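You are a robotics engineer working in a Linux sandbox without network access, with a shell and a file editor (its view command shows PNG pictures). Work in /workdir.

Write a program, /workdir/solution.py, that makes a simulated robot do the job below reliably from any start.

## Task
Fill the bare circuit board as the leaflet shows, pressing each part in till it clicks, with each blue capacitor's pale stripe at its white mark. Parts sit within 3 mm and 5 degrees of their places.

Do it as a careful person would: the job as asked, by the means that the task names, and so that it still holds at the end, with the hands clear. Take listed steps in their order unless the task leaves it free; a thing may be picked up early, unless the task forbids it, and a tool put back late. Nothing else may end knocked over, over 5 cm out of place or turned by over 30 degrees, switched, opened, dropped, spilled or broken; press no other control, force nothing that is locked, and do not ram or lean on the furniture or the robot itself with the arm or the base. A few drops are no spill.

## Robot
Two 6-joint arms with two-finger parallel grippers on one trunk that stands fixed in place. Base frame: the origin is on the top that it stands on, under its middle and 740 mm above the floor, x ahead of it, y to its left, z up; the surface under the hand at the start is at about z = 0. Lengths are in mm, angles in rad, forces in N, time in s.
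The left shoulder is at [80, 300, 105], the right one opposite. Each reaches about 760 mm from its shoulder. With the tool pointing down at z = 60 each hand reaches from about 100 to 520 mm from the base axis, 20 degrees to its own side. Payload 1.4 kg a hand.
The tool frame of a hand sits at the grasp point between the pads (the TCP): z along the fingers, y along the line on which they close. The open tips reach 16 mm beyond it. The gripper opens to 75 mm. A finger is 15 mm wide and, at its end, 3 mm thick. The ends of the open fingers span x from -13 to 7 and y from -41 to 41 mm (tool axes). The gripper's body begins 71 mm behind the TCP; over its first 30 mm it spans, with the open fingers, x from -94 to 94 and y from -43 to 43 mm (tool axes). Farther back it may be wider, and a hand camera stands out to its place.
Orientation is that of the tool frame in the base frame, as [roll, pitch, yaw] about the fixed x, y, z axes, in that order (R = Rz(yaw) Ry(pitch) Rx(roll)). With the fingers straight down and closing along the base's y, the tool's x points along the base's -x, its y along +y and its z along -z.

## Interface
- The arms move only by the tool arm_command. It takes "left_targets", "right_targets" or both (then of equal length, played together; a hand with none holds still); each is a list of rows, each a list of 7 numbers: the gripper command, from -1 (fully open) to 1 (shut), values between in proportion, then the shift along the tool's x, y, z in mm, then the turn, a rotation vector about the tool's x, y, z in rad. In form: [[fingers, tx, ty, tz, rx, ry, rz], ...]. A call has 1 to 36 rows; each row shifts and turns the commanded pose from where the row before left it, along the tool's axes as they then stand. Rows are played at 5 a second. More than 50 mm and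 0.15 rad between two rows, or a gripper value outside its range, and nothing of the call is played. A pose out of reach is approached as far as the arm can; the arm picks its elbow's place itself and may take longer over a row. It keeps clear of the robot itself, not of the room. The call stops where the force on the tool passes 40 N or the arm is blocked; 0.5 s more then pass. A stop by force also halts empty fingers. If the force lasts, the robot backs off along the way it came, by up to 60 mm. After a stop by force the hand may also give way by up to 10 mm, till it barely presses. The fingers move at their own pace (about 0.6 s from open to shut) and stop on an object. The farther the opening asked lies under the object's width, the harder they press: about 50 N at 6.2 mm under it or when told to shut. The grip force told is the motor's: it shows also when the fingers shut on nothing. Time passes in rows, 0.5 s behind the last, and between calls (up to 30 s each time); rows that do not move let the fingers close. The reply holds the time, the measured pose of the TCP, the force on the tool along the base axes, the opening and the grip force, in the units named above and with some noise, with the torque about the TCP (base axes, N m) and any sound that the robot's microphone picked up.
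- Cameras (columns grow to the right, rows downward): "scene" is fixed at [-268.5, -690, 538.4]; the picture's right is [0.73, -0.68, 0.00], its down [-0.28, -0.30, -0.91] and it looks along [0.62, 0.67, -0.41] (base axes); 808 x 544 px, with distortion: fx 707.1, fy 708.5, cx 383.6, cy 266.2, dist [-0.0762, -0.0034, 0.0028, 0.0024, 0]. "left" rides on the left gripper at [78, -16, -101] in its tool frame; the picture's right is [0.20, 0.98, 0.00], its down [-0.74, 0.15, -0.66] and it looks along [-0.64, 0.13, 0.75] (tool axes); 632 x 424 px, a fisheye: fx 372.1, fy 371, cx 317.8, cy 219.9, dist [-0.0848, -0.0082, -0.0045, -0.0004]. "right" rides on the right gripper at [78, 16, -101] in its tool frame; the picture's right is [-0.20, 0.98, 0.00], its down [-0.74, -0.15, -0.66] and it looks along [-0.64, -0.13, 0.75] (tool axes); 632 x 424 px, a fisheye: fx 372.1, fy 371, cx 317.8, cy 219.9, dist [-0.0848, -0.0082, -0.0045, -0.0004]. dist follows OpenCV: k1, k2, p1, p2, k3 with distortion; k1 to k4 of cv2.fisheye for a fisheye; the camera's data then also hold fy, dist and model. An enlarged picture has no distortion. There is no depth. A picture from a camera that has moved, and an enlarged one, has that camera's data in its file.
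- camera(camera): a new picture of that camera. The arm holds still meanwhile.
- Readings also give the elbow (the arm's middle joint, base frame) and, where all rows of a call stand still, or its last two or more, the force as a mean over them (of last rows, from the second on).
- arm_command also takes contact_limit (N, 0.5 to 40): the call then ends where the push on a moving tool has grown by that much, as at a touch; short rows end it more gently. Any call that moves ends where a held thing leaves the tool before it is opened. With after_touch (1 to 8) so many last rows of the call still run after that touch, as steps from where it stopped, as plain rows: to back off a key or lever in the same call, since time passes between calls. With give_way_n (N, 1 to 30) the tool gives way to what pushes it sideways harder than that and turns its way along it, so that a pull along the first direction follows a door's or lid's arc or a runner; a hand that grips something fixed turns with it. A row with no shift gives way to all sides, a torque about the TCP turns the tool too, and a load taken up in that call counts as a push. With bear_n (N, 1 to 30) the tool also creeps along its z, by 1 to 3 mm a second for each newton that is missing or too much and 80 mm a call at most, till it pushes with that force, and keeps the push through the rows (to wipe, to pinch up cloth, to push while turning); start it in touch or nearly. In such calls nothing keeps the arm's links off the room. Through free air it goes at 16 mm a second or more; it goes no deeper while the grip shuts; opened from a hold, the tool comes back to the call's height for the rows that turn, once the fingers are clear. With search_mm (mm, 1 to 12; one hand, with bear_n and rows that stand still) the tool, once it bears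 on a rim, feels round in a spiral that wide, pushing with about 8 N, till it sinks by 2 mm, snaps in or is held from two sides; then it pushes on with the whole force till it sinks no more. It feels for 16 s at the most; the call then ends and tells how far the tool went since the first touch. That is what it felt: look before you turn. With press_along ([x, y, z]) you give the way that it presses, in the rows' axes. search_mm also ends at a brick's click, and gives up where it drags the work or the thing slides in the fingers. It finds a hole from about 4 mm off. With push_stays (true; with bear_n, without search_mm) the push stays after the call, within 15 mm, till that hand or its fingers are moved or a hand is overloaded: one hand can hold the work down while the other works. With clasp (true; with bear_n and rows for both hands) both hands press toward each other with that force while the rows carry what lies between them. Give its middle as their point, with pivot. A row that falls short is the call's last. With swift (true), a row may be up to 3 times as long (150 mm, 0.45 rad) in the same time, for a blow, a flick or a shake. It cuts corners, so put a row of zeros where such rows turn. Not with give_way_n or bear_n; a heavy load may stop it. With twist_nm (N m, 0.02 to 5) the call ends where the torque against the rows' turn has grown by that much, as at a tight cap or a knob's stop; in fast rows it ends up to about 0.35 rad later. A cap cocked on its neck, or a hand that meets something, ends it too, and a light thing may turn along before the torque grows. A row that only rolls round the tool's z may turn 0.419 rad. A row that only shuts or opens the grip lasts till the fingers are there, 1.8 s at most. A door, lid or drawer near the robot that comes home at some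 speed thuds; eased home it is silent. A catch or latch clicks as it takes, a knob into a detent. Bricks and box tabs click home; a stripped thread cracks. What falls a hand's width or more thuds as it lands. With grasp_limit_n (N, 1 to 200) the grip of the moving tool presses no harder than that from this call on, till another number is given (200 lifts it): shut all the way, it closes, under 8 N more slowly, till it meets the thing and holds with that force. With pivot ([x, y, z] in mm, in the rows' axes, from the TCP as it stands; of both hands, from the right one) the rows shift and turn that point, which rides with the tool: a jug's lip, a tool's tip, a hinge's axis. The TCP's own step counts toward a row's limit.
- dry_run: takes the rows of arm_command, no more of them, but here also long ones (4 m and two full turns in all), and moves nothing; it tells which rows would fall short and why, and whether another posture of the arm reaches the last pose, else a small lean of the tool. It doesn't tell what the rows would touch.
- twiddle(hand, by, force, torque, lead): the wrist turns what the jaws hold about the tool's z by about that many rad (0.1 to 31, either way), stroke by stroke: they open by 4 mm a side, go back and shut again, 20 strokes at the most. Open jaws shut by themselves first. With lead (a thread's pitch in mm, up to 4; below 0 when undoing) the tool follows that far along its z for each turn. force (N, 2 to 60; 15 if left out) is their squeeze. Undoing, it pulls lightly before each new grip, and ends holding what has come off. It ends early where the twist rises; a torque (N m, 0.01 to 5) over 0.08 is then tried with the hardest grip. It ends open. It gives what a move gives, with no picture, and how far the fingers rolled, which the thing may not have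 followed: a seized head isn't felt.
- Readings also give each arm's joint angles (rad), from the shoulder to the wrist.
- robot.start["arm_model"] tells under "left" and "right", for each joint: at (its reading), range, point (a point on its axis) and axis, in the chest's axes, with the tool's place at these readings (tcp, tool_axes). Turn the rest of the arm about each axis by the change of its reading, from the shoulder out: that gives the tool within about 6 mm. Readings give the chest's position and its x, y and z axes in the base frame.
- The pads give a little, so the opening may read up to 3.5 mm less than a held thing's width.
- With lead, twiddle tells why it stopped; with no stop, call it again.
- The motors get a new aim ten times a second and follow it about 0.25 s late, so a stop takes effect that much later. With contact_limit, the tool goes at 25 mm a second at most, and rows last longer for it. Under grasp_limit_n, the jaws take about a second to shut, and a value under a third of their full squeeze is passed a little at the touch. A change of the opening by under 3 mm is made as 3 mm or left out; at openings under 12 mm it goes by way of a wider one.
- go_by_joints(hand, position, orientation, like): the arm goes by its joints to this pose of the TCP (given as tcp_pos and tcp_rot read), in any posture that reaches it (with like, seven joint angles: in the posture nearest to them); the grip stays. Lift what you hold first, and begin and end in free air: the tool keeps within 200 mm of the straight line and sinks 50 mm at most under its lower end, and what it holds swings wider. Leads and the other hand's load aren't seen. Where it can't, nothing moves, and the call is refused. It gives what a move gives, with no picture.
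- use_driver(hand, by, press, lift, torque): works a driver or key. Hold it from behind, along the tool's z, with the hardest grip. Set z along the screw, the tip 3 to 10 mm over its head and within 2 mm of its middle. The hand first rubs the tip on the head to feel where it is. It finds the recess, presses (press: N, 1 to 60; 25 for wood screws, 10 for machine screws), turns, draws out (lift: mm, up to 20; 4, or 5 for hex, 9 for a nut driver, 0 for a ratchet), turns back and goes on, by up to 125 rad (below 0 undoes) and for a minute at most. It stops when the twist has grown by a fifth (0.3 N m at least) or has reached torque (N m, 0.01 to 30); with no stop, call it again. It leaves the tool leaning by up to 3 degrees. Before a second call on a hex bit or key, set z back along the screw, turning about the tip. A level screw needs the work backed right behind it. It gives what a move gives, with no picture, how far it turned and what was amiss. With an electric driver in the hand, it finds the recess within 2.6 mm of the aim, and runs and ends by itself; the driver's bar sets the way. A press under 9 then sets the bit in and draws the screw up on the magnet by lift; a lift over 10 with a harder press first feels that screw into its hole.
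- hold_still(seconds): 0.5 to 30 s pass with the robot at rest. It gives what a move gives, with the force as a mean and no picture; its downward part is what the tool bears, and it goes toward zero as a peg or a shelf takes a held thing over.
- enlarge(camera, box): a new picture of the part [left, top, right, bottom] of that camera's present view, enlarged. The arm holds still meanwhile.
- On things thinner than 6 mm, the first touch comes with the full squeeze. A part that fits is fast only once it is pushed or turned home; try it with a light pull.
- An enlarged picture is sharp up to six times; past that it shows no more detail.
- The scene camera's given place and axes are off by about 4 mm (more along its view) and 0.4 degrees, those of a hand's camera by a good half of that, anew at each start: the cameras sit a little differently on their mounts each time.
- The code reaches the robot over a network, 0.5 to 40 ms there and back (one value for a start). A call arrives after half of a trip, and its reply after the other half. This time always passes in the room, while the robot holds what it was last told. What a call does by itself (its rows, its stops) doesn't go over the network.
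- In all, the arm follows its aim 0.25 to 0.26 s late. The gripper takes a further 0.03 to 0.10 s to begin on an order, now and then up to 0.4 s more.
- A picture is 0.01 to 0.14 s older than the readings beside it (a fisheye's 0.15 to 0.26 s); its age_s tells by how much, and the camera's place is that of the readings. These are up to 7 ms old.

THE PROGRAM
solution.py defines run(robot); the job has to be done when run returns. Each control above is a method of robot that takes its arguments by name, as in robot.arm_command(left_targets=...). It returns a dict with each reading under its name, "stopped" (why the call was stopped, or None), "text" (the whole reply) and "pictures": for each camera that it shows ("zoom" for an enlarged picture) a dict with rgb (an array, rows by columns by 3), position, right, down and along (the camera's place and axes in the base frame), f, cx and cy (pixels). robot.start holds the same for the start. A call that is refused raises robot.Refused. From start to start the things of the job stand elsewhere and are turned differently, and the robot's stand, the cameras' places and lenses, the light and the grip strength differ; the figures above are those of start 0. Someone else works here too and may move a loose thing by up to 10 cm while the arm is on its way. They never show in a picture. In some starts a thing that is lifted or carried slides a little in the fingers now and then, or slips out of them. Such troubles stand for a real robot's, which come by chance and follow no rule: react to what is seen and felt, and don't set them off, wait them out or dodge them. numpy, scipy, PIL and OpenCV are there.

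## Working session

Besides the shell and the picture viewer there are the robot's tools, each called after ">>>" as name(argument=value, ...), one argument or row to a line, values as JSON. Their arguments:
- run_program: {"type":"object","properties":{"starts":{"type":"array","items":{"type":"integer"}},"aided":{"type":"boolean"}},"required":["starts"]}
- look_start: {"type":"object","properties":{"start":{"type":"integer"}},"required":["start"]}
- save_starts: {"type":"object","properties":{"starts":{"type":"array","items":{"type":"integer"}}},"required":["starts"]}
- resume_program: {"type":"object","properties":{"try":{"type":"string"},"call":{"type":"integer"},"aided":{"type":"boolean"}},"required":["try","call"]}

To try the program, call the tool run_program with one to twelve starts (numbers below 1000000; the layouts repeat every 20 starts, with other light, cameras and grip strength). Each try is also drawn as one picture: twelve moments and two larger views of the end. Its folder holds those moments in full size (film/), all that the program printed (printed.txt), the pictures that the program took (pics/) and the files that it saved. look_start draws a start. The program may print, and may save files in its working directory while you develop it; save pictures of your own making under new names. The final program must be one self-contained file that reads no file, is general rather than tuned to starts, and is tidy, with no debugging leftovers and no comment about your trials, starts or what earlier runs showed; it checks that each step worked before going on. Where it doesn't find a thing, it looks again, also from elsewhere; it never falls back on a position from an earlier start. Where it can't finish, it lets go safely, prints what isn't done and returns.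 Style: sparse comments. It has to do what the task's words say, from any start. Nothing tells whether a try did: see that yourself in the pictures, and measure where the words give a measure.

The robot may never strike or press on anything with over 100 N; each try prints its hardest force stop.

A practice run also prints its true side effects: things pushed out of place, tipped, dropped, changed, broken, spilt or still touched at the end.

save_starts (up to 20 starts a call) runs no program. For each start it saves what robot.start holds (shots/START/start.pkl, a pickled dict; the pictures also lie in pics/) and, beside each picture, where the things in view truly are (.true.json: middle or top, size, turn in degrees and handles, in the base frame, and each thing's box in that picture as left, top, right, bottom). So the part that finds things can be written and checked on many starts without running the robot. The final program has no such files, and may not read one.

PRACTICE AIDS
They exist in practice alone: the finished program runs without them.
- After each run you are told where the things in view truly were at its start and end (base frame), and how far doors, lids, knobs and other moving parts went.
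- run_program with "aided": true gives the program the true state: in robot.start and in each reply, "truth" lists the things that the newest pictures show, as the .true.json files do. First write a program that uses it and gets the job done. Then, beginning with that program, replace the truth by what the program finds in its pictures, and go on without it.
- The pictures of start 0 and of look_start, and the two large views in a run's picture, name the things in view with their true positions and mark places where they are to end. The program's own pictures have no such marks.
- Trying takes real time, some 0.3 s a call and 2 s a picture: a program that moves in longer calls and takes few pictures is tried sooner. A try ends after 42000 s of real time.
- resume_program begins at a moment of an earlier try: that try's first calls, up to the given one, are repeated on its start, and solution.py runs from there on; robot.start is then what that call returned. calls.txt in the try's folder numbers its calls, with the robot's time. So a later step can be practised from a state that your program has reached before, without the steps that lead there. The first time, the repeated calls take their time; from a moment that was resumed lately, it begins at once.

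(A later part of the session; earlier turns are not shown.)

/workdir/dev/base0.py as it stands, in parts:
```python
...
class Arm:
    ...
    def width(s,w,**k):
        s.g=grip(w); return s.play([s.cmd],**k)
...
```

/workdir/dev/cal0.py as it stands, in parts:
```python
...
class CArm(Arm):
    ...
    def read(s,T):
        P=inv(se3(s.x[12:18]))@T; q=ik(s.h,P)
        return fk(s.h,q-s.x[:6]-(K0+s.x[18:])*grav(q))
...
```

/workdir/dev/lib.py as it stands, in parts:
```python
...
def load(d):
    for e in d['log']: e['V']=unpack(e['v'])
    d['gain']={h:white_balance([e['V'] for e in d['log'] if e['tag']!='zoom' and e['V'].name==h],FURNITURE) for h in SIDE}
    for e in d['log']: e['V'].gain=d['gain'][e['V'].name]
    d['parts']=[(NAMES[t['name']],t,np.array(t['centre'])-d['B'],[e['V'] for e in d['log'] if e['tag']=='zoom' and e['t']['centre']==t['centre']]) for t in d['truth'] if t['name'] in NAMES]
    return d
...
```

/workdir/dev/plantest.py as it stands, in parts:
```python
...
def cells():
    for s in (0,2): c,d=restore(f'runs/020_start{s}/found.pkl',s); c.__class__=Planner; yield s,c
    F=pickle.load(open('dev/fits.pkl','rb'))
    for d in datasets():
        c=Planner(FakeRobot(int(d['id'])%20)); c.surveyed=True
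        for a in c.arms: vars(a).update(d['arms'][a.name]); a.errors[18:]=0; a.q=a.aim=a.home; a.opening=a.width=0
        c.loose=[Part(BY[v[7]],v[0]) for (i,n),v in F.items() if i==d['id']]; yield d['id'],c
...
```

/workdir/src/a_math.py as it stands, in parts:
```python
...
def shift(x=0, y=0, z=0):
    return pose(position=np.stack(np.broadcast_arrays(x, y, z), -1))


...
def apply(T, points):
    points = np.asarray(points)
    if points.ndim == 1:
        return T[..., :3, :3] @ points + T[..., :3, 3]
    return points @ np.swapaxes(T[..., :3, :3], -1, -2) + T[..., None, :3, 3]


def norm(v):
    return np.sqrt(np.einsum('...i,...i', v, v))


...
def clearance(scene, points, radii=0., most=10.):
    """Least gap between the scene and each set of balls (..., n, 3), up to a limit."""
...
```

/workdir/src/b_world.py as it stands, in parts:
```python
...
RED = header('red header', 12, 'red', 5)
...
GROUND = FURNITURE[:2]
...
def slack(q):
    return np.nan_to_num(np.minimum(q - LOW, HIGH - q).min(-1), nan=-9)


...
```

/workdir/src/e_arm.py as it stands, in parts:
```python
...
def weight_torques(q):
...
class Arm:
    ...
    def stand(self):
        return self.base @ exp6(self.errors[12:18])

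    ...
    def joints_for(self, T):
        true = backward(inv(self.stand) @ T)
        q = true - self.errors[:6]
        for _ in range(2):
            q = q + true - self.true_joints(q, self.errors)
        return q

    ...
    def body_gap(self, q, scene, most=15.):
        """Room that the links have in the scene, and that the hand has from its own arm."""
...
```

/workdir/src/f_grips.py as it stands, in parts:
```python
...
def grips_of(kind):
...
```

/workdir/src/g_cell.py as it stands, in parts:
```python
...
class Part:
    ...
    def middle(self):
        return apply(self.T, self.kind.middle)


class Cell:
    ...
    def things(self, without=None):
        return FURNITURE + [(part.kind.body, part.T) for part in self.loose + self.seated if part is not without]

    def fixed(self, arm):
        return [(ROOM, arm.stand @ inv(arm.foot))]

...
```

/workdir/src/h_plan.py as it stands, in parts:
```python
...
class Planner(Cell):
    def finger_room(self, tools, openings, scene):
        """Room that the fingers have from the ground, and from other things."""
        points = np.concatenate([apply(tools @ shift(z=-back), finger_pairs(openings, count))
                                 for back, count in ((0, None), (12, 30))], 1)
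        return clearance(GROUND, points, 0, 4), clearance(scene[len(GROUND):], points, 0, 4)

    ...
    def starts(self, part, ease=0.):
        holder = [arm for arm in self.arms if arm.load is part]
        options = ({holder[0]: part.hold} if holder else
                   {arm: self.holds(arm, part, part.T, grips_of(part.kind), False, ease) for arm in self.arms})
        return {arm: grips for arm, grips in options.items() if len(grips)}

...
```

```bash
cd /workdir && cat src/g_cell.py src/h_plan.py dev/survey.py dev/plantest.py dev/lib.py
```

```text
# ---------------------------------------------------------------- finding the parts

SEARCH_AREA = grid(np.arange(-290., 251, 20), np.arange(-420., 421, 20), [12.])
GOOD_FIT = .5


class Part:
    def __init__(self, kind, T, quality=1.):
        self.kind, self.T, self.quality, self.grip = kind, T, quality, None

    @property
    def middle(self):
        return apply(self.T, self.kind.middle)


class Cell:
    """What is known of the work place, and the looking that it comes from."""

    def __init__(self, robot):
        self.robot = robot
        self.arms = [Arm(robot, name) for name in SIDE]
        self.arms[0].other, self.arms[1].other = self.arms[::-1]
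        self.loose, self.seated = [], []
        self.surveyed = False

    def things(self, without=None):
        return FURNITURE + [(part.kind.body, part.T) for part in self.loose + self.seated if part is not without]

    def fixed(self, arm):
        return [(ROOM, arm.stand @ inv(arm.foot))]

    def obstacles(self, arm, without=None):
        unseen = [] if self.surveyed else [(Body([box(1400, 1400, (0, 75), 'other')]), np.eye(4))]
        return self.things(without) + self.fixed(arm) + unseen + arm.other.bodies() + arm.other.carried()

    def park(self, arm):
        if not arm.parked:
            arm.travel(arm.home, self.obstacles(arm))

    def visit(self, arm, choices, margin=25.):
        """Go to the first of these joint positions that has room and a free way; returns its index."""
        scene = self.obstacles(arm)
        for at in range(0, min(len(choices), 400), 20):
            for index in at + np.flatnonzero(arm.gap(choices[at:at + 20], scene, margin) >= margin)[:2]:
                if arm.route(choices[index], scene) is not None:
                    arm.travel(choices[index], scene)
                    return index
        return None

    def sight(self, arm, point=None, radius=None):
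        """Take a picture, anchor it on the furniture, and add it to the arm's calibration."""
        view = arm.look(point, radius)
        agreed = anchor(view, self.things() + arm.carried() + arm.other.carried(), (4, 3, 2, 1.2, .8, .6))
        if agreed and agreed[1] > 150:
            arm.learn(view, agreed[0])
        return view

    def calibrate(self, arm):
        """Look at the board from different postures till the arm's errors are known."""
        centre, views = BOARD_TOP * UP, []
        for attempt in range(24):
            found = len(arm.sightings)
            if found:
                qs, cameras = arm.outlooks(centre, (190, 310), (42, 85))
                slopes = arm.camera_slopes(qs[:250])[1] * np.repeat([1, 250], 3)[:, None]
                order = np.argsort(-np.einsum('nij,jk,nik->n', slopes, arm.doubt, slopes) * (1 if found > 1 else -1))
            else:
                qs, cameras = arm.outlooks(centre + RANDOM.normal(0, 15 * attempt, 3) * (1, 1, 0), (290, 340), (55, 85))
                order = np.argsort(arm.tool_at(qs)[:, X, 3] - arm.tool_at(qs)[:, Z, 3])
            if self.visit(arm, qs[order], 28 if found > 2 else 40) is None:
                continue
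            views.append(arm.look())
            information = locate_board(views[-1], 40 if found > 1 else 200)
            if information is not None:
                arm.learn(views[-1], information)
            if len(arm.sightings) == 8:
                break
        else:
            raise Setback(f'the {arm.name} hand did not find the board')
        guesses, arm.sightings = [arm.tool_at(view.q) @ arm.lens() for view in views], []
        for view, guess in zip(views, guesses):
            view.T = guess
            information = locate_board(view, 10)
            if information is not None:
                arm.learn(view, information)
        if not arm.other.sightings:
            arm.other.base = arm.stand @ inv(arm.foot) @ arm.other.foot
        return views

    def covered(self, arm, cameras, points):
        """Which of the points each camera pose shows well, clear of the hand's own fingers."""
        local = apply(inv(cameras), points)
        pixels = arm.wide.project_local(local)
        steep = (cameras[:, None, Z, 3] - points[:, Z]) > .6 * norm(local)
        fingertip = arm.wide.project_local(apply(inv(arm.lens()), TIP * UP))
        clear = pixels[..., 1] < fingertip[1] - 25 + .55 * np.maximum(np.abs(pixels[..., 0] - fingertip[0]) - 15 - 1.4 * arm.width, 0)
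        return arm.wide.holds(pixels, 15) & clear & steep & (norm(local) < 380)

    def scan(self, arm, points, times=2):
        """Wide pictures that between them show the points so many times."""
        qs, cameras = arm.outlooks(points, (200, 320), (50, 88), 3000)
        keep = arm.gap(qs, self.obstacles(arm), 25) >= 25
        qs, shown = qs[keep], self.covered(arm, cameras[keep], points)
        wanted, views = times * shown.any(0).astype(float), []
        while len(qs) and (shown @ wanted).max() > min(12, .1 * len(points)):
            order = np.argsort(-(shown @ wanted))
            index = self.visit(arm, qs[order])
            if index is None:
                break
            views.append(self.sight(arm))
            wanted = np.maximum(wanted - shown[order[index]], 0)
            keep = norm(arm.tool_at(qs)[:, :3, 3] - arm.tool[:3, 3]) > 40
            qs, shown = qs[keep], shown[keep]
        return views

    def close_up(self, arm, point, radius, before, without=None):
        """An enlarged picture of a place, from a direction unlike those of the views before."""
        qs, cameras = arm.outlooks(point, (175, 250), (38, 72))
        if not len(qs):
            return None
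        directions = unit(cameras[:, :3, 3] - point)
        alike = np.max([directions @ unit(view.eye - point) for view in before] + [0 * qs[:, 0]], 0)
        order = np.argsort(3 * alike + .25 * np.abs(qs - arm.q).max(1))[:300]
        blockers = [(TENT, np.eye(4)), (BOARD, np.eye(4))] + self.things(without)[len(FURNITURE):]
        order = [i for i in order[:120] if in_sight(blockers, cameras[i, :3, 3], point[None], 12)[0]
                 and in_sight(arm.bodies(qs[i])[:2], cameras[i, :3, 3], point[None])[0]]
        if self.visit(arm, qs[order], 20) is None:
            return None
        return self.sight(arm, point, radius)

    def inspect(self, point, kinds, radius, without=None):
        """Look at a place from several sides; returns the best fit of these kinds and the views."""
        scene, views, fit = self.things(without), [], None
        arms = sorted(self.arms, key=lambda arm: abs(norm(arm.stand[:2, 3] - point[:2]) - 340) + 80 * arm.parked)
        for count in (3, 4, 5):
            while arms and len(views) < count:
                self.park(arms[0].other)
                view = self.close_up(arms[0], point, radius, views, without)
                if view is None:
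                    arms.pop(0)
                else:
                    views.append(view)
            if len(views) < (count if fit else 1):
                break
            clues = [Clues(view, scene, point) for view in views]
            fit = max((recognise(kind, clues, scene, point) for kind in kinds), key=lambda fit: fit.merit)
            if fit.quality < GOOD_FIT - .2 or fit.quality > GOOD_FIT + .1 and fit.lead > 30:
                break
            point, arms = apply(fit.T, fit.kind.middle), arms[::-1]
        return fit, views

    def missing(self):
        found = [part.kind for part in self.loose + self.seated + [arm.load for arm in self.arms if arm.load]]
        return [kind for kind in KINDS for _ in range(sum(k is kind for k, _, _ in LEAFLET) - found.count(kind))]

    def within_reach(self, points):
        x, y, _ = apply(self.arms[0].foot @ inv(self.arms[0].stand), points).T
        return (x > 108) & (np.abs(y) < 560)

    def search(self, views, area):
        """Inspect what these views show and the scene doesn't explain, the clearest first, till no part is missing."""
        tried = []
        for least in (.4, .22):
            if not self.missing():
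                break
            found = [item for item in strangers(views, self.things(), area) if item[0] > least and self.within_reach(item[1])][:40]
            if least > .3:
                found.sort(key=lambda item: (item[1][Y] > -40, SIGNS.index(item[2]), -item[0]))
            for _, point, (_, kinds, radius) in found:
                known = self.things()[len(FURNITURE):]
                if (set(kinds) & set(self.missing()) and clearance(known, point[None]) > 3
                        and not any(set(kinds) <= set(same) and norm(point - place) < 20 for place, same in tried)
                        and len(tried) < 6):
                    fit, _ = self.inspect(point, kinds, 2.2 * radius + 26)
                    DEBUG(point, kinds, fit, _)
                    if fit and fit.quality > GOOD_FIT:
                        self.loose.append(Part(fit.kind, fit.T, fit.quality))
                    else:
                        tried.append((point, kinds))

    def survey(self):
        views = []
        for arm in self.arms:
            own = self.calibrate(arm)
            own += self.scan(arm, SEARCH_AREA[(SEARCH_AREA[:, Y] * arm.side > -30) & self.within_reach(SEARCH_AREA)])
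            arm.gain[:] = white_balance(own, FURNITURE)
            self.park(arm)
            views += own
        self.search(views, SEARCH_AREA)
        self.surveyed = True


# ---------------------------------------------------------------- planning

STIFFNESS = np.array([80, 80, 80, 10, 10, 10]) * 1e3
STAND_OFF = 32.
FUSE_AXIS = 40.5


def seat(kind, x, y):
    return shift(x, y, FUSE_AXIS - kind.middle[Z] if kind is FUSE else BOARD_TOP)


def pressing(q, point):
    """What to add to the command for each newton that a point of the tool is to push down with."""
    T = forward(q)
    return -(apply(forward(q[..., None, :] + 1e-5 * np.eye(6)), point)[..., Z] - apply(T, point)[..., None, Z]) / 1e-5 / STIFFNESS


class Leg:
    """Taking a part from where it is to a goal, in one hand or by way of both."""

    def __init__(self, cost, giver, first, goal, taker=None, second=None, meeting=None):
        self.cost, self.giver, self.first, self.goal = cost, giver, first, goal
        self.taker, self.second, self.meeting, self.place = taker, second, meeting, None


def cheapest(legs):
    return min(filter(None, legs), key=lambda leg: leg.cost, default=None)


class Planner(Cell):
    def finger_room(self, tools, openings, scene):
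        """Room that the fingers have from the ground, and from other things."""
        points = np.concatenate([apply(tools @ shift(z=-back), finger_pairs(openings, count))
                                 for back, count in ((0, None), (12, 30))], 1)
        return clearance(GROUND, points, 0, 4), clearance(scene[len(GROUND):], points, 0, 4)

    def holds(self, arm, part, T, grips, seating=False, ease=0.):
        """Those of the grips that the arm can have on the part at this pose, the best first."""
        tools = T @ grips.G
        lean = np.arccos(np.clip(-tools[:, Z, Z], -1, 1))
        keep = (lean < .56 + .1 * ease) & (grips.askew < 2.2 + 2 * ease) & (np.abs(tools[:, Z, Y]) < .1) if seating else lean < 1.1
        grips, tools, lean = grips[keep], tools[keep], lean[keep]
        q = arm.joints_for(tools)
        spare = np.minimum(slack(q), slack(arm.joints_for(shift(z=10) @ tools if seating else tools @ shift(z=-STAND_OFF))))
        if seating:
            spare = np.minimum(spare, slack(q + 30 * pressing(q, TIP * UP)) + .03)
        keep = np.flatnonzero(spare > .06 - .035 * ease)
        keep = keep[np.argsort(grips.cost[keep] + lean[keep])[:2500]]
        if not len(keep):
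            return grips[keep]
        grips, tools, lean, q, spare = grips[keep], tools[keep], lean[keep], q[keep], spare[keep]
        scene = self.things(part)
        ground, room = self.finger_room(tools, grips.width + 5, scene)
        body = np.minimum(clearance(scene, apply(tools, arm.palm_balls[:, :3]), arm.palm_balls[:, 3], 15),
                          arm.body_gap(q, scene + self.fixed(arm)))
        good = (ground > .9 - ease) & (room > 1 - ease) & (body > 6 - 3 * ease)
        extra = (.5 * np.maximum(3.5 - room, 0) + .3 * np.maximum(2 - ground, 0) + (15 - body) / 15
                 + (lean / (.3 if seating else .8)) ** 2 + 3 * np.maximum(.2 - spare, 0))
        return grips.dearer(np.where(good, extra, np.inf))

    @functools.cache
    def postures(self, arm):
        """Joint positions with the tool in the open space between the arms."""
        places = apply(arm.stand @ inv(arm.foot), RANDOM.uniform((190, -150, 95), (400, 150, 270), (60000, 3)))
        q = arm.joints_for(pose(Rotation.random(len(places), RANDOM).as_matrix(), places))
        q = q[slack(q) > .1][:9000]
        q = q[arm.gap(q, FURNITURE + self.fixed(arm), 20) >= 20]
        return q, arm.tool_at(q)

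    def meeting(self, part, giver, first, taker, second):
        """A cost and a pose of the part at which both arms can hold it and come and go."""
        q2, tools = self.postures(taker)
        poses = tools @ inv(second)
        q1 = giver.joints_for(poses @ first)
        keep = slack(q1) > .1
        q1, q2, poses = q1[keep], q2[keep], poses[keep]
        backs = [arm.joints_for(poses @ G @ shift(z=-STAND_OFF - 8)) for arm, G in ((giver, first), (taker, second))]
        spare = np.min([slack(q) for q in (q1, q2, *backs)], 0)
        cost = 4 * np.maximum(.35 - spare, 0) + poses[:, Z, 3] / 250 + .3 * (np.abs(poses[:, :2, 3]) < (100, 130)).all(1)
        order = [i for i in np.argsort(cost) if spare[i] > .1][:24]
        if not order:
            return None
        scene = self.things(part) + self.fixed(giver)
        room = np.min([arm.gap(q[order], scene, 20, False) for arm, q in zip((giver, taker) * 2, (q1, q2, *backs))], 0)
        for i in np.array(order)[room >= 20][:8]:
            if all(arm.body_gap(q[None], arm.other.bodies(other), 20)[0] >= 20
                   for arm, q, other in ((giver, q1[i], q2[i]), (taker, q2[i], q1[i]))):
                return cost[i], poses[i]
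        return None

    def handover(self, part, giver, starts, taker, ends, bound, ease):
        """The best leg that passes the part from one arm to the other, if it costs less than the bound."""
        pairs = [(a.cost[0] + b.cost[0] + 1.5 * max(angle, 0), a, b, goal) for a in starts.by_way(30) for goal, grips in ends
                 for b in grips.by_way(14) if (angle := a.G[0, :3, Z] @ b.G[0, :3, Z]) < .55]
        best = None
        for hope, a, b, goal in sorted(pairs, key=lambda pair: pair[0])[:60]:
            if hope + 1.2 > bound:
                break
            fixed, a, b = hope - a.cost[0] - b.cost[0], a[:: len(a) // 24 + 1], b[:10]
            meeting = self.meeting(part, giver, a.G[len(a) // 2], taker, b.G[0])
            if meeting is None or hope + meeting[0] > bound:
                continue
            room = hands_apart(giver, a, taker, b, 8)
            costs = np.where(room > 1 - ease, a.cost[:, None] + b.cost + .6 * np.maximum(3.2 - room, 0), np.inf) + fixed + .5
            i, j = np.unravel_index(costs.argmin(), costs.shape)
            meeting = costs[i, j] + meeting[0] < bound and self.meeting(part, giver, a.G[i], taker, b.G[j])
            if meeting:
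                bound = costs[i, j] + meeting[0]
                best = Leg(bound, giver, a[i], goal, taker, b[j], meeting[1])
        return best

    def leg(self, part, starts, goals, ends, seating, ease=0., bound=14.):
        """The best leg from the holds at the start (by arm) to any of the goals, whose holds are in ends."""
        legs = []
        for (arm, grips), goal in itertools.product(starts.items(), goals):
            both = self.holds(arm, part, goal, grips, seating, ease)
            if len(both):
                legs.append(Leg(both.cost[0], arm, both[0], goal))
        for arm, grips in starts.items():
            best = cheapest(legs)
            legs.append(self.handover(part, arm, grips, arm.other, ends(arm.other), best.cost if best else bound, ease))
        return cheapest(legs)

    def rests(self, part, count):
        """Some steady poses of the part on free ground between the arms."""
        kind, scene = part.kind, self.things(part)
        spots = apply(self.arms[0].stand @ inv(self.arms[0].foot), RANDOM.uniform((190, -200, 0), (380, 200, 0), (600, 3)))
        reach = kind.body.radius + 4
        edge = np.min([spots[:, X] + 190, 300 - np.abs(spots[:, Y])], 0)
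        spots[:, Z] = np.where(edge > 0, PALLET_TOP, 0)
        room = np.minimum(clearance(scene[len(GROUND):], spots[:, None] + 6 * UP, reach, 25), 3 * (np.abs(edge) - reach + 4))
        spots = spots[np.argsort(-room + norm(spots[:, :2] - (-100, self.arms[0].stand[Y, 3] - 300)) / 15)[:min(40, (room > 0).sum())]]
        tilt = np.pi / 2 + .125 * (kind is CHOKE)
        lying = ([turn(Y, a) for a in np.arange(24) * np.pi / 12] if kind is FUSE else
                 [turn(Y, tilt) @ turn(Z, a) for a in np.arange(24) * np.pi / 12] if kind is CAPACITOR else
                 [turn(Y, -tilt)] if kind is RECTIFIER else [turn(Y, tilt), turn(Y, -tilt)] + [np.eye(4)] * (kind is RELAY))
        poses = []
        for spot in spots[RANDOM.integers(len(spots), size=count)] if len(spots) else []:
            T = turn(Z, RANDOM.uniform(0, 2 * np.pi)) @ lying[RANDOM.integers(len(lying))] @ pose(position=-kind.middle)
            poses.append(pose(position=spot - apply(T, kind.body.corners)[:, Z].min() * UP) @ T)
        return poses

    def starts(self, part, ease=0.):
        holder = [arm for arm in self.arms if arm.load is part]
        options = ({holder[0]: part.hold} if holder else
                   {arm: self.holds(arm, part, part.T, grips_of(part.kind), False, ease) for arm in self.arms})
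        return {arm: grips for arm, grips in options.items() if len(grips)}

    def plan(self, parts, places, ease=0.):
        """The first leg of the best way for one of the parts into one of the places, and that part."""
        kind = parts[0].kind
        goals = [(seat(*place) @ S, place) for place in places for S in symmetries(kind)]
        poses = [goal for goal, _ in goals]

        @functools.cache
        def ends(arm):
            return [(goal, self.holds(arm, parts[0], goal, grips_of(kind), True, ease)) for goal in poses]

        starts, best, chosen = [self.starts(part, ease) for part in parts], None, None
        for part, holds in zip(parts, starts):
            leg = self.leg(part, holds, poses, ends, True, ease, best.cost if best else 14)
            if leg and leg is cheapest([best, leg]):
                best, chosen = leg, part
        if best:
            best.place = next(place for goal, place in goals if goal is best.goal)
        bound = best.cost - 2 if best else np.inf
        for attempt, (part, holds) in zip(range(24), itertools.cycle([pair for pair in zip(parts, starts) if pair[1]])):
            if bound < 5 + .25 * attempt:
                break
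            rests = self.rests(part, 40 if attempt % 3 < 2 else 1)
            first = self.leg(part, holds, rests, lambda arm: [(T, self.holds(arm, part, T, grips_of(kind))) for T in rests if len(rests) < 2], False, ease)
            if first:
                onward = {arm: self.holds(arm, part, first.goal, grips_of(kind)) for arm in self.arms}
                second = self.leg(part, onward, poses, ends, True, 0, min(bound - first.cost / 3, 14))
                if second and first.cost / 3 + second.cost < bound:
                    best, chosen, bound = first, part, first.cost / 3 + second.cost
        return best, chosen

import pickle,time
LOG=[]
def pack(v): return dict(new=1,rgb=v.rgb,T=v.T,focus=v.focus,middle=v.middle,bend=v.bend,sureness=v.sureness,name=v.name,gain=v.gain,riding=[T for b,T in v.riding],standing=[T for b,T in v.standing])
def DEBUG(point,kinds,fit,views): LOG.append(dict(point=point,kinds=[k.name for k in kinds],fit=fit and dict(vars(fit),kind=fit.kind.name),views=[pack(v) for v in views]))
def run(robot):
    np.set_printoptions(precision=1,suppress=True,linewidth=170); cv2.setNumThreads(1)
    th=robot.start['truth']; th=th['things'] if isinstance(th,dict) else th
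    c=Cell(robot); R={}
    for a in c.arms: a.follow([a.q-(0,.15,.05,0,0,0)]); a.set_opening(0)
    for a in c.arms:
        c.park(a); R[a.name]=[a.q-a.aim]
        T=a.foot@forward(a.home); r=robot.go_by_joints(hand=a.name,position=T[:3,3].tolist(),orientation=Rotation.from_matrix(T[:3,:3]).as_euler('xyz').tolist()); a.note(r); R[a.name].append(a.q-a.aim)
    play=Arm.play
    def logged(self,qs,**o):
        t=play(self,qs,**o); R[self.name].append(np.r_[self.q-self.aim,self.aim,np.sign(self.aim-[self.aim,self.aim,self.aim,self.aim,*qs][-4])]); return t
    Arm.play=logged
    try: c.survey()
    finally:
        pickle.dump(dict(truth=th,log=LOG,R=R,loose=[(p.kind.name,p.T,p.quality) for p in c.loose],arms={a.name:dict(errors=a.errors,base=a.base,mount=a.mount,doubt=a.doubt,foot=a.foot,sightings=a.sightings) for a in c.arms}),open('found.pkl','wb'))
    print(len(LOG),[k.name for k in c.missing()],round(time.process_time()))
exec(open('/workdir/dev/lib.py').read())
cv2.setNumThreads(1)
import multiprocessing as mp
def cells():
    for s in (0,2): c,d=restore(f'runs/020_start{s}/found.pkl',s); c.__class__=Planner; yield s,c
    F=pickle.load(open('dev/fits.pkl','rb'))
    for d in datasets():
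        c=Planner(FakeRobot(int(d['id'])%20)); c.surveyed=True
        for a in c.arms: vars(a).update(d['arms'][a.name]); a.errors[18:]=0; a.q=a.aim=a.home; a.opening=a.width=0
        c.loose=[Part(BY[v[7]],v[0]) for (i,n),v in F.items() if i==d['id']]; yield d['id'],c
def job(n):
    s,c=C[n]; S=f'{s}:'; todo=list(LEAFLET); fails=0
    while todo:
        kind=todo[0][0]; parts=[p for p in c.loose if p.kind is kind]; places=[p for p in todo if p[0] is kind]
        if not parts: todo.pop(0); continue
        t0=time.process_time(); leg,p=c.plan(parts,places); dt=time.process_time()-t0
        if leg is None: S+=f' [{kind.name[:3]} NONE {[len(g) for q in parts for g in c.starts(q).values()]} {dt:.0f}s]'; todo.pop(0); c.loose.remove(parts[0]); continue
        S+=f" {kind.name[:3]}:{leg.giver.name[0]}{leg.taker.name[0] if leg.taker else ''}{'' if leg.place else '>put'} {leg.cost:.1f}"+(f'/{dt:.0f}s' if dt>3 else ''); p.T=leg.goal
        if leg.place: todo.remove(leg.place); c.loose.remove(p); c.seated.append(p)
        else:
            fails+=1
            if fails>12: break
    return S
if __name__=='__main__':
    t0=time.time(); print({k.name[:3]:len(grips_of(k)) for k in KINDS},time.time()-t0); C=list(cells())
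    for S in mp.get_context('fork').Pool(2).imap(job,[int(a) for a in sys.argv[1:]] or range(len(C))): print(S,flush=True)
import glob,pickle,time,sys,os,json
exec(''.join(open(f).read() for f in sorted(glob.glob('/workdir/src/*.py'))))
np.set_printoptions(precision=2,suppress=True,linewidth=170)
def draw(view,items,scene=(),k=1,img=None,col=(255,0,255)):
    im=cv2.resize(view.rgb,None,fx=k,fy=k,interpolation=cv2.INTER_CUBIC) if img is None else img
    for body,T in items:
        p,al,ac,ln,br=shown_edges(view,body,T,list(scene))
        if not len(p): continue
        a=(view.project(p-al*ln[:,None]*.22)+.5)*k-.5; b=(view.project(p+al*ln[:,None]*.22)+.5)*k-.5
        for u,v in zip(a,b): cv2.line(im,tuple(np.int32(u*16)),tuple(np.int32(v*16)),col,1,cv2.LINE_AA,4)
    return im
def sheet(ims,cols,path='/workdir/a.png',size=None):
    if size: ims=[cv2.resize(i,None,fx=size/max(i.shape[:2]),fy=size/max(i.shape[:2]),interpolation=cv2.INTER_AREA) for i in ims]
    H=max(i.shape[0] for i in ims); W=max(i.shape[1] for i in ims); out=np.zeros((H*-(-len(ims)//cols),W*cols,3),np.uint8)
    for n,i in enumerate(ims): out[n//cols*H:n//cols*H+i.shape[0],n%cols*W:n%cols*W+i.shape[1]]=i
    cv2.imwrite(path,out[...,::-1])
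def label(im,s):
    im=np.ascontiguousarray(im); cv2.putText(im,s,(5,22),0,.7,(0,0,0),4); cv2.putText(im,s,(5,22),0,.7,(255,255,0),1); return im
MOUNT0={'left':exp6([78.22,-16.54,-100.32,-.5991,-.4891,1.3027]),'right':exp6([78.15,16.23,-100.26,-.5132,-.6329,1.6892])}
def old_view(d,e):
    B=d['B'].copy(); B[2,3]=0; v=e['v']; h=v['h']
    V=View(dict(rgb=v['rgb'],f=v['f'],fy=v['fy'],cx=v['cx'],cy=v['cy'],model=v['model'],dist=v['d']),inv(B)@v['T'])
    tool=V.T@inv(shift(*d['x'][h][6:9])@MOUNT0[h]@exp6([0,0,0,*d['x'][h][9:12]]))
    tool=inv(V.T)@tool; V.riding=[(FINGERS[s],tool@shift(y=s*v['w']/2)) for s in(1,-1)]+[(palm(MOUNT0[h])[0],tool)]
    return V
def unpack(p):
    V=View(dict(rgb=p['rgb'],f=p['focus'][0],fy=p['focus'][1],cx=p['middle'][0],cy=p['middle'][1],model='fisheye' if p['bend'] is not None else None,dist=p['bend']),p['T'])
    V.middle=p['middle']+(0 if p['bend'] is not None or 'new' in p else np.array([.6,1.5])*p['focus']/372/1.1); V.sureness=p['sureness']; V.name=p['name']; other='left' if V.name=='right' else 'right'
    V.riding=list(zip([FINGERS[1],FINGERS[-1],RAILS],p['riding'])); V.standing=list(zip(LINKS[:2]+LINKS+[FINGERS[1],FINGERS[-1],PALM[other]],p['standing']))
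    return V
PALM={h:palm(MOUNT0[h])[0] for h in SIDE}
NAMES={'cartridge fuse':FUSE,'white header':WHITE,'red header':RED,'film capacitor':FILM,'power relay':RELAY,'cement resistor':RESISTOR,'finned rectifier':RECTIFIER,'ring choke':CHOKE,'electrolytic capacitor':CAPACITOR}
def datasets():
    for f in sorted(glob.glob('/workdir/runs/01[78]_start*/log.pkl')+glob.glob('/workdir/runs/0*_start*/survey.pkl')):
        d=pickle.load(open(f,'rb')); d['id']=f.split('/')[-2].split('start')[1]; yield d
def load(d):
    for e in d['log']: e['V']=unpack(e['v'])
    d['gain']={h:white_balance([e['V'] for e in d['log'] if e['tag']!='zoom' and e['V'].name==h],FURNITURE) for h in SIDE}
    for e in d['log']: e['V'].gain=d['gain'][e['V'].name]
    d['parts']=[(NAMES[t['name']],t,np.array(t['centre'])-d['B'],[e['V'] for e in d['log'] if e['tag']=='zoom' and e['t']['centre']==t['centre']]) for t in d['truth'] if t['name'] in NAMES]
    return d
BY={k.name:k for k in KINDS}
class FakeRobot:
    def __init__(s,n=0): s.start=pickle.load(open(f'/workdir/shots/{n}/start.pkl','rb'))
def restore(f,n=0):
    d=pickle.load(open(f,'rb')); c=Cell(FakeRobot(n))
    for a in c.arms: vars(a).update(d['arms'][a.name]); a.q=a.aim=a.home; a.opening=a.width=0; a.palm,a.palm_balls=palm(a.mount)
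    c.loose=[Part(BY[k],T,q) for k,T,q in d['loose']]; c.surveyed=True
    d['B']=np.array([t for t in d['truth'] if t['name']=='bare board'][0]['centre'][:2]+[0])
    return c,d
```

```bash
cd /workdir && cat > dev/t.py <<'EOF'
exec(open('/workdir/dev/plantest.py').read().split("if __name__")[0])
C=dict(cells())
def why(c,p):
    g=grips_of(p.kind)
    print(p.kind.name,p.middle,'R',p.T[:3,:3].round(2).tolist(),'low',clearance(GROUND,apply(p.T,p.kind.points),0,8), 'nb',clearance(c.things(p)[2:],apply(p.T,p.kind.points),0,20))
    for a in c.arms:
        tools=p.T@g.G; lean=np.arccos(np.clip(-tools[:,2,2],-1,1)); k=lean<1.1
        q=a.joints_for(tools); s1=slack(q); s2=slack(a.joints_for(tools@shift(z=-STAND_OFF)))
        k2=k&(s1>.06); k3=k2&(s2>.06)
        print('  ',a.name,k.sum(),k2.sum(),k3.sum(),end=' ')
        if k3.any():
            gr,room=c.finger_room(tools[k3],g.width[k3]+5,c.things(p))
            body=np.minimum(clearance(c.things(p),apply(tools[k3],a.palm_balls[:,:3]),a.palm_balls[:,3],15),a.body_gap(q[k3],c.things(p)+c.fixed(a)))
            print((gr>.9).sum(),(room>1).sum(),(body>6).sum(),((gr>.9)&(room>1)).sum(),'best ground',gr[(room>1)&(body>6)].max(initial=-9),'best room',room[(gr>.9)&(body>6)].max(initial=-9),end='')
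        print()
for s,c in C.items():
    for p in c.loose:
        st=c.starts(p)
        if not st: print(s,end=' '); why(c,p)
EOF
python dev/t.py
```

```text
2 red header [ 174.42 -272.8    18.2 ] R [[0.02, -1.0, 0.03], [-0.02, 0.03, 1.0], [-1.0, -0.02, -0.02]] low -2.0151434 nb 20.0
   left 2222 0 0 
   right 2222 1612 927 27 382 0 4 best ground -9.0 best room -9.0
2 resistor [-199.    275.37    7.51] R [[-0.99, 0.01, 0.1], [-0.1, 0.01, -0.99], [-0.01, -1.0, -0.01]] low 0.49908617 nb 20.0
   left 3003 1765 1591 0 1591 815 0 best ground -0.99609375 best room -9.0
   right 3003 876 762 0 762 378 0 best ground -1.7065582 best room -9.0
5 fuse [ 132.93 -105.2    20.56] R [[0.05, -0.55, -0.84], [-0.03, -0.84, 0.55], [-1.0, -0.0, -0.06]] low 0.33094978 nb 17.477142
   left 10398 812 812 0 361 9 0 best ground -3.6594143 best room -9.0
   right 10398 2398 2159 27 961 394 8 best ground 0.3773632 best room -9.0
72 red header [-200.56 -241.97    6.72] R [[0.99, 0.0, -0.12], [-0.12, -0.0, -0.99], [-0.0, 1.0, -0.0]] low 0.6991376 nb 20.0
   left 2409 497 497 0 398 152 0 best ground -1.1626282 best room -9.0
   right 2409 1646 1416 0 1353 993 0 best ground -0.37464905 best room -9.0
```

```bash
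cd /workdir && cat > dev/t.py <<'EOF'
exec(open('/workdir/dev/plantest.py').read().split("if __name__")[0])
C=dict(cells())
c=C[2]; p=[p for p in c.loose if p.kind is RED][0]; a=c.arms[1]; g=grips_of(RED)
print(a.stand[:3,3],[(q.kind.name[:4],q.middle.round().tolist()) for q in c.loose if norm(q.middle-p.middle)<150])
tools=p.T@g.G; lean=np.arccos(np.clip(-tools[:,2,2],-1,1)); q=a.joints_for(tools); k=(lean<1.1)&(slack(q)>.06)&(slack(a.joints_for(tools@shift(z=-STAND_OFF)))>.06)
for w in np.unique(g.way[k]):
    i=np.flatnonzero(k&(g.way==w))[:40]; sc=c.things(p)
    print(w,tools[i[0],:3,2],tools[i[0],:3,0],[round(float(clearance([s],apply(tools[i],a.palm_balls[:,:3]),a.palm_balls[:,3],15).max()),1) for s in sc[:6]],a.body_gap(q[i],sc).max(),a.body_gap(q[i],c.fixed(a)).max())
EOF
python dev/t.py; python - <<'EOF'
import json
d=json.load(open('/workdir/shots/2/pics/000_scene.true.json')); th=d['things'] if isinstance(d,dict) else d
for t in th: print({k:v for k,v in t.items() if k!='box'})
EOF
```

```text
[-318.78 -180.12   99.69] [('capa', [86.0, -281.0, 31.0]), ('capa', [133.0, -159.0, 31.0]), ('red ', [174.0, -273.0, 18.0])]
66 [ 0.02 -0.02 -1.  ] [-0.03 -1.    0.02] [15.0, 15.0, 15.0, 15.0, 15.0, -27.2] -22.366959 15.0
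67 [ 0.01 -0.27 -0.96] [-0.04 -0.96  0.27] [15.0, 15.0, 15.0, 15.0, 15.0, -34.8] -39.901947 15.0
68 [ 0.   -0.51 -0.86] [-0.04 -0.86  0.51] [15.0, 15.0, 15.0, 15.0, 15.0, -44.7] -51.77646 15.0
69 [-0.01 -0.72 -0.7 ] [-0.04 -0.7   0.72] [-2.0, 13.0, 15.0, 15.0, 15.0, -37.8] -67.287994 15.0
75 [-0.01 -0.72 -0.7 ] [ 0.04  0.7  -0.72] [-0.5, 14.5, 15.0, 15.0, 15.0, -35.9] -45.382385 15.0
76 [ 0.   -0.51 -0.86] [ 0.04  0.86 -0.51] [15.0, 15.0, 15.0, 15.0, 15.0, -31.7] -34.37152 15.0
77 [ 0.01 -0.27 -0.96] [ 0.04  0.96 -0.27] [15.0, 15.0, 15.0, 15.0, 15.0, -20.4] 5.6108093 15.0
{'name': 'cartridge fuse', 'centre': [414.0, -446.0, 5.0], 'size': [38.0, 10.0, 10.0], 'yaw': -150.0, 'tilt': 174, 'foot_top_z': [0.0, 11.0]}
{'name': 'white header', 'centre': [468.0, 193.0, 10.0], 'size': [20.0, 10.0, 18.0], 'yaw': 174.0, 'tilt': 90, 'foot_top_z': [0.0, 20.0]}
{'name': 'red header', 'centre': [573.0, -393.0, 20.0], 'size': [12.0, 10.0, 18.0], 'yaw': 179.0, 'tilt': 90, 'foot_top_z': [15.0, 25.0]}
{'name': 'film capacitor', 'centre': [345.0, 124.0, 21.0], 'size': [26.0, 11.0, 26.0], 'yaw': 127.0, 'tilt': 90, 'foot_top_z': [15.0, 26.0]}
{'name': 'film capacitor', 'centre': [323.0, -331.0, 21.0], 'size': [26.0, 11.0, 26.0], 'yaw': 12.0, 'tilt': 90, 'foot_top_z': [15.0, 26.0]}
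{'name': 'power relay', 'centre': [279.0, 5.0, 28.0], 'size': [32.0, 27.0, 26.0], 'yaw': -65.0, 'tilt': 21, 'foot_top_z': [10.0, 47.0]}
{'name': 'cement resistor', 'centre': [535.0, 33.0, 20.0], 'size': [14.0, 10.0, 30.0], 'yaw': 84.0, 'tilt': 90, 'foot_top_z': [15.0, 25.0]}
{'name': 'cement resistor', 'centre': [204.0, 158.0, 7.0], 'size': [14.0, 10.0, 30.0], 'yaw': 10.0, 'tilt': 90, 'foot_top_z': [0.0, 14.0]}
{'name': 'finned rectifier', 'centre': [244.0, -268.0, 23.0], 'size': [30.0, 15.0, 38.0], 'yaw': 142.0, 'tilt': 90, 'foot_top_z': [15.0, 30.0]}
{'name': 'ring choke', 'centre': [301.0, -170.0, 25.0], 'size': [34.0, 22.0, 41.0], 'yaw': 50.0, 'tilt': 97, 'foot_top_z': [11.0, 38.0]}
{'name': 'electrolytic capacitor', 'centre': [436.0, 142.0, 31.0], 'size': [32.0, 32.0, 56.0], 'yaw': 72.0, 'tilt': 90, 'foot_top_z': [9.0, 54.0]}
{'name': 'electrolytic capacitor', 'centre': [505.0, 76.0, 31.0], 'size': [32.0, 32.0, 56.0], 'yaw': 106.0, 'tilt': 90, 'foot_top_z': [14.0, 48.0]}
{'name': 'electrolytic capacitor', 'centre': [537.0, -281.0, 31.0], 'size': [32.0, 32.0, 56.0], 'yaw': 20.0, 'tilt': 90, 'foot_top_z': [13.0, 49.0]}
{'name': 'electrolytic capacitor', 'centre': [488.0, -398.0, 31.0], 'size': [32.0, 32.0, 56.0], 'yaw': 5.0, 'tilt': 91, 'foot_top_z': [11.0, 51.0]}
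{'name': 'bare board', 'centre': [403.0, -120.0, 38.0], 'size': [190.0, 130.0, 14.0], 'yaw': -90.0, 'tilt': 0, 'foot_top_z': [31.0, 45.0]}
{'name': 'board kit pallet', 'centre': [493.0, -120.0, 20.0], 'size': [600.0, 560.0, 39.0], 'yaw': -90.0, 'tilt': 0, 'foot_top_z': [0.0, 39.0]}
```

View /workdir/shots/2/pics/000_scene.png

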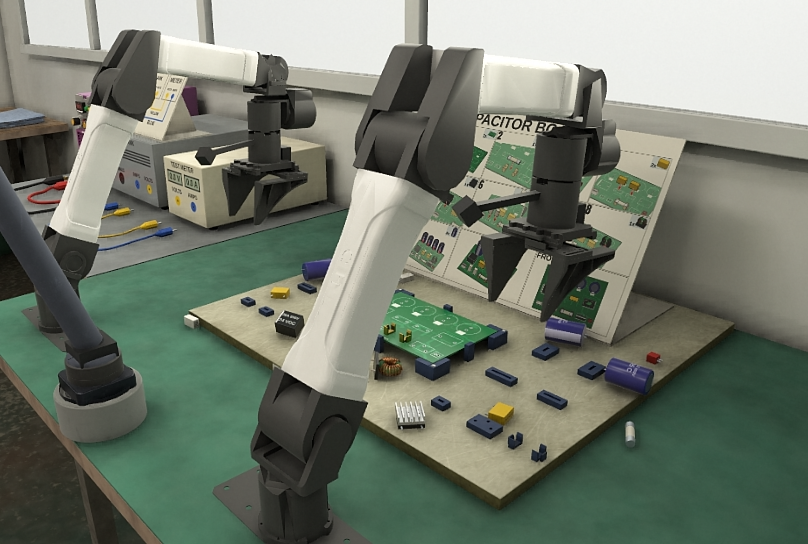

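```bash
cd /workdir && cat > dev/t.py <<'EOF'
exec(open('/workdir/dev/lib.py').read())
for s in (0,2):
    d=pickle.load(open(f'runs/020_start{s}/found.pkl','rb'))
    for h,R in d['R'].items():
        R=np.array(R[2:]); r=R[:,:6]*1e3; aim=R[:,6:12]; sg=R[:,12:]
        tq=weight_torques(aim); out=[]
        for j in range(6):
            A=np.c_[sg[:,j],np.ones(len(r)),sg[:,j]*np.abs(tq[:,j])]; x=np.linalg.lstsq(A,r[:,j],rcond=None)[0]; x0=np.linalg.lstsq(A[:,:2],r[:,j],rcond=None)[0]
            out.append(f'{x0[0]:.1f}/{x0[1]:.1f}±{np.std(r[:,j]-A[:,:2]@x0):.1f}({np.std(r[:,j]-A@x):.1f})')
        print(s,h,len(r),*out)
EOF
python dev/t.py; cat dev/sub.py; ls runs; ls runs/020_start0; head -c 600 runs/020_start0/calls.txt; cat dev/e7.py | head -40
```

```text
0 left 45 -2.6/-0.2±4.2(4.2) -4.8/0.6±4.6(4.5) -3.3/-2.5±5.3(5.3) -2.9/2.6±3.8(3.8) -4.9/0.3±3.4(3.4) -3.6/-1.3±4.7(4.7)
0 right 37 -2.2/0.9±2.7(2.7) -3.7/-0.6±3.8(3.8) -2.7/1.7±6.5(6.3) -3.9/-1.4±5.5(5.0) -4.2/0.1±2.3(2.3) -3.1/-0.4±3.9(3.9)
2 left 41 -2.8/0.2±2.5(2.5) -5.1/1.0±3.9(3.7) -4.1/4.1±6.2(6.1) -3.7/-4.2±4.8(4.7) -3.6/1.2±2.9(2.7) -3.6/1.4±3.8(3.8)
2 right 49 -1.4/-3.8±3.7(3.7) -3.7/-4.5±4.5(4.5) -1.9/9.2±6.4(6.4) -2.2/-5.0±5.1(5.1) -4.4/2.0±2.9(2.9) -3.1/3.0±4.6(4.6)
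def sub(f,*pairs):
    s=open(f).read()
    for a,b in zip(pairs[::2],pairs[1::2]):
        assert s.count(a)==1,(f,a,s.count(a)); s=s.replace(a,b)
    open(f,'w').write(s)
002_start8
003_start8
004_start8
005_start8
006_start8
007_start8
008_start8
009_start8
010_start8
011_start8
012_start8
013_start0
013_start3
014_start3
014_start8
015_start3
015_start8
016_start8
017_start5
018_start121
018_start28
018_start50
018_start72
018_start97
019_start5
020_start0
020_start1
020_start2
calls.txt
film
film.png
found.pkl
pics
printed.txt
solution.py
1 1.6 s arm_command
2 3.5 s arm_command
3 5.0 s arm_command
4 7.0 s arm_command
5 9.2 s arm_command
6 9.9 s go_by_joints
7 12.1 s arm_command
8 12.8 s go_by_joints
9 16.2 s arm_command
10 16.2 s camera
11 18.6 s arm_command
12 18.6 s camera
13 25.8 s arm_command
14 25.8 s camera
15 32.8 s arm_command
16 32.8 s camera
17 39.8 s arm_command
18 39.8 s camera
19 42.8 s arm_command
20 42.8 s camera
21 50.4 s arm_command
22 50.4 s camera
23 53.2 s arm_command
24 53.2 s camera
25 56.8 s arm_command
26 56.9 s camera
27 62.7 s arm_command
28 62.7 s camera
29 70.0 s arm_command
30 70.0 s camera
31 76.6 def run(robot):
    A={h:Arm(robot,h) for h in SIDE}; L,R=A['left'],A['right']; log=[]
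    a=L; T=mk([350,60,110],-35,15,0,-50); a.goj(T); q0=ik('left',T)
    def cmd(qs,tag):
        a.play([fk('left',q) for q in qs]); log.append((tag,qs[-1].copy(),ik('left',a.T),a.r['left_contact_force'],a.r['time_s']))
    seq=list(range(0,21,2))+list(range(20,-21,-2))+list(range(-20,1,2))
    for s in seq: cmd([q0+s*1e-3*np.array([1,1,1,1.5,1.5,1.5])],'stair')
    for k,(amp,n,rep) in enumerate([(14,18,2),(14,35,1),(10,17,2),(14,8,2),(10,35,1),(10,12,3)]):
        for sg in(1,-1):
            cmd([q0+sg*.015,q0+sg*.03],'off'); cmd([q0+sg*.015,q0+sg*.005],'back')
            qs=[q0+(-1)**i*amp*1e-3*(1-i/n)*np.array([1,1,1,1.5,1.5,1.5]) for i in range(n) for _ in range(rep)][:35]+[q0]
            cmd(qs,'dither%d'%k)
    pickle.dump(dict(q0=q0,log=log),open('log.pkl','wb'))
    L.width(14); R.width(20)
    P=np.array([300,0,170.])
    TL=tf(rx(np.radians(-45))@R0@rz(np.radians(90)),P); TR=tf(rx(np.radians(45))@R0,P)
    for T in(TL,TL@tf(rz(np.pi))): print(ik('left',T))
    print(ik('right',TR))
    TL=max((TL,TL@tf(rz(np.pi))),key=lambda T:margin(ik('left',T)))
    L.goj(TL@tf(p=[0,0,-16])); R.goj(TR@tf(p=[0,0,-90]))
    for d in(-70,-55,-45,-35,-28,-22,-16,-10,-4):
        R.gol(TR@tf(p=[0,0,d])); print(d,R.err()[0],R.r['right_contact_force'],R.r['left_contact_force'])
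    robot.camera(camera='left'); robot.camera(camera='right'); robot.camera(camera='scene')
    print(robot.dry_run(right_targets=[[0,0,0,20,0,0,0]]*3)['text'])
```

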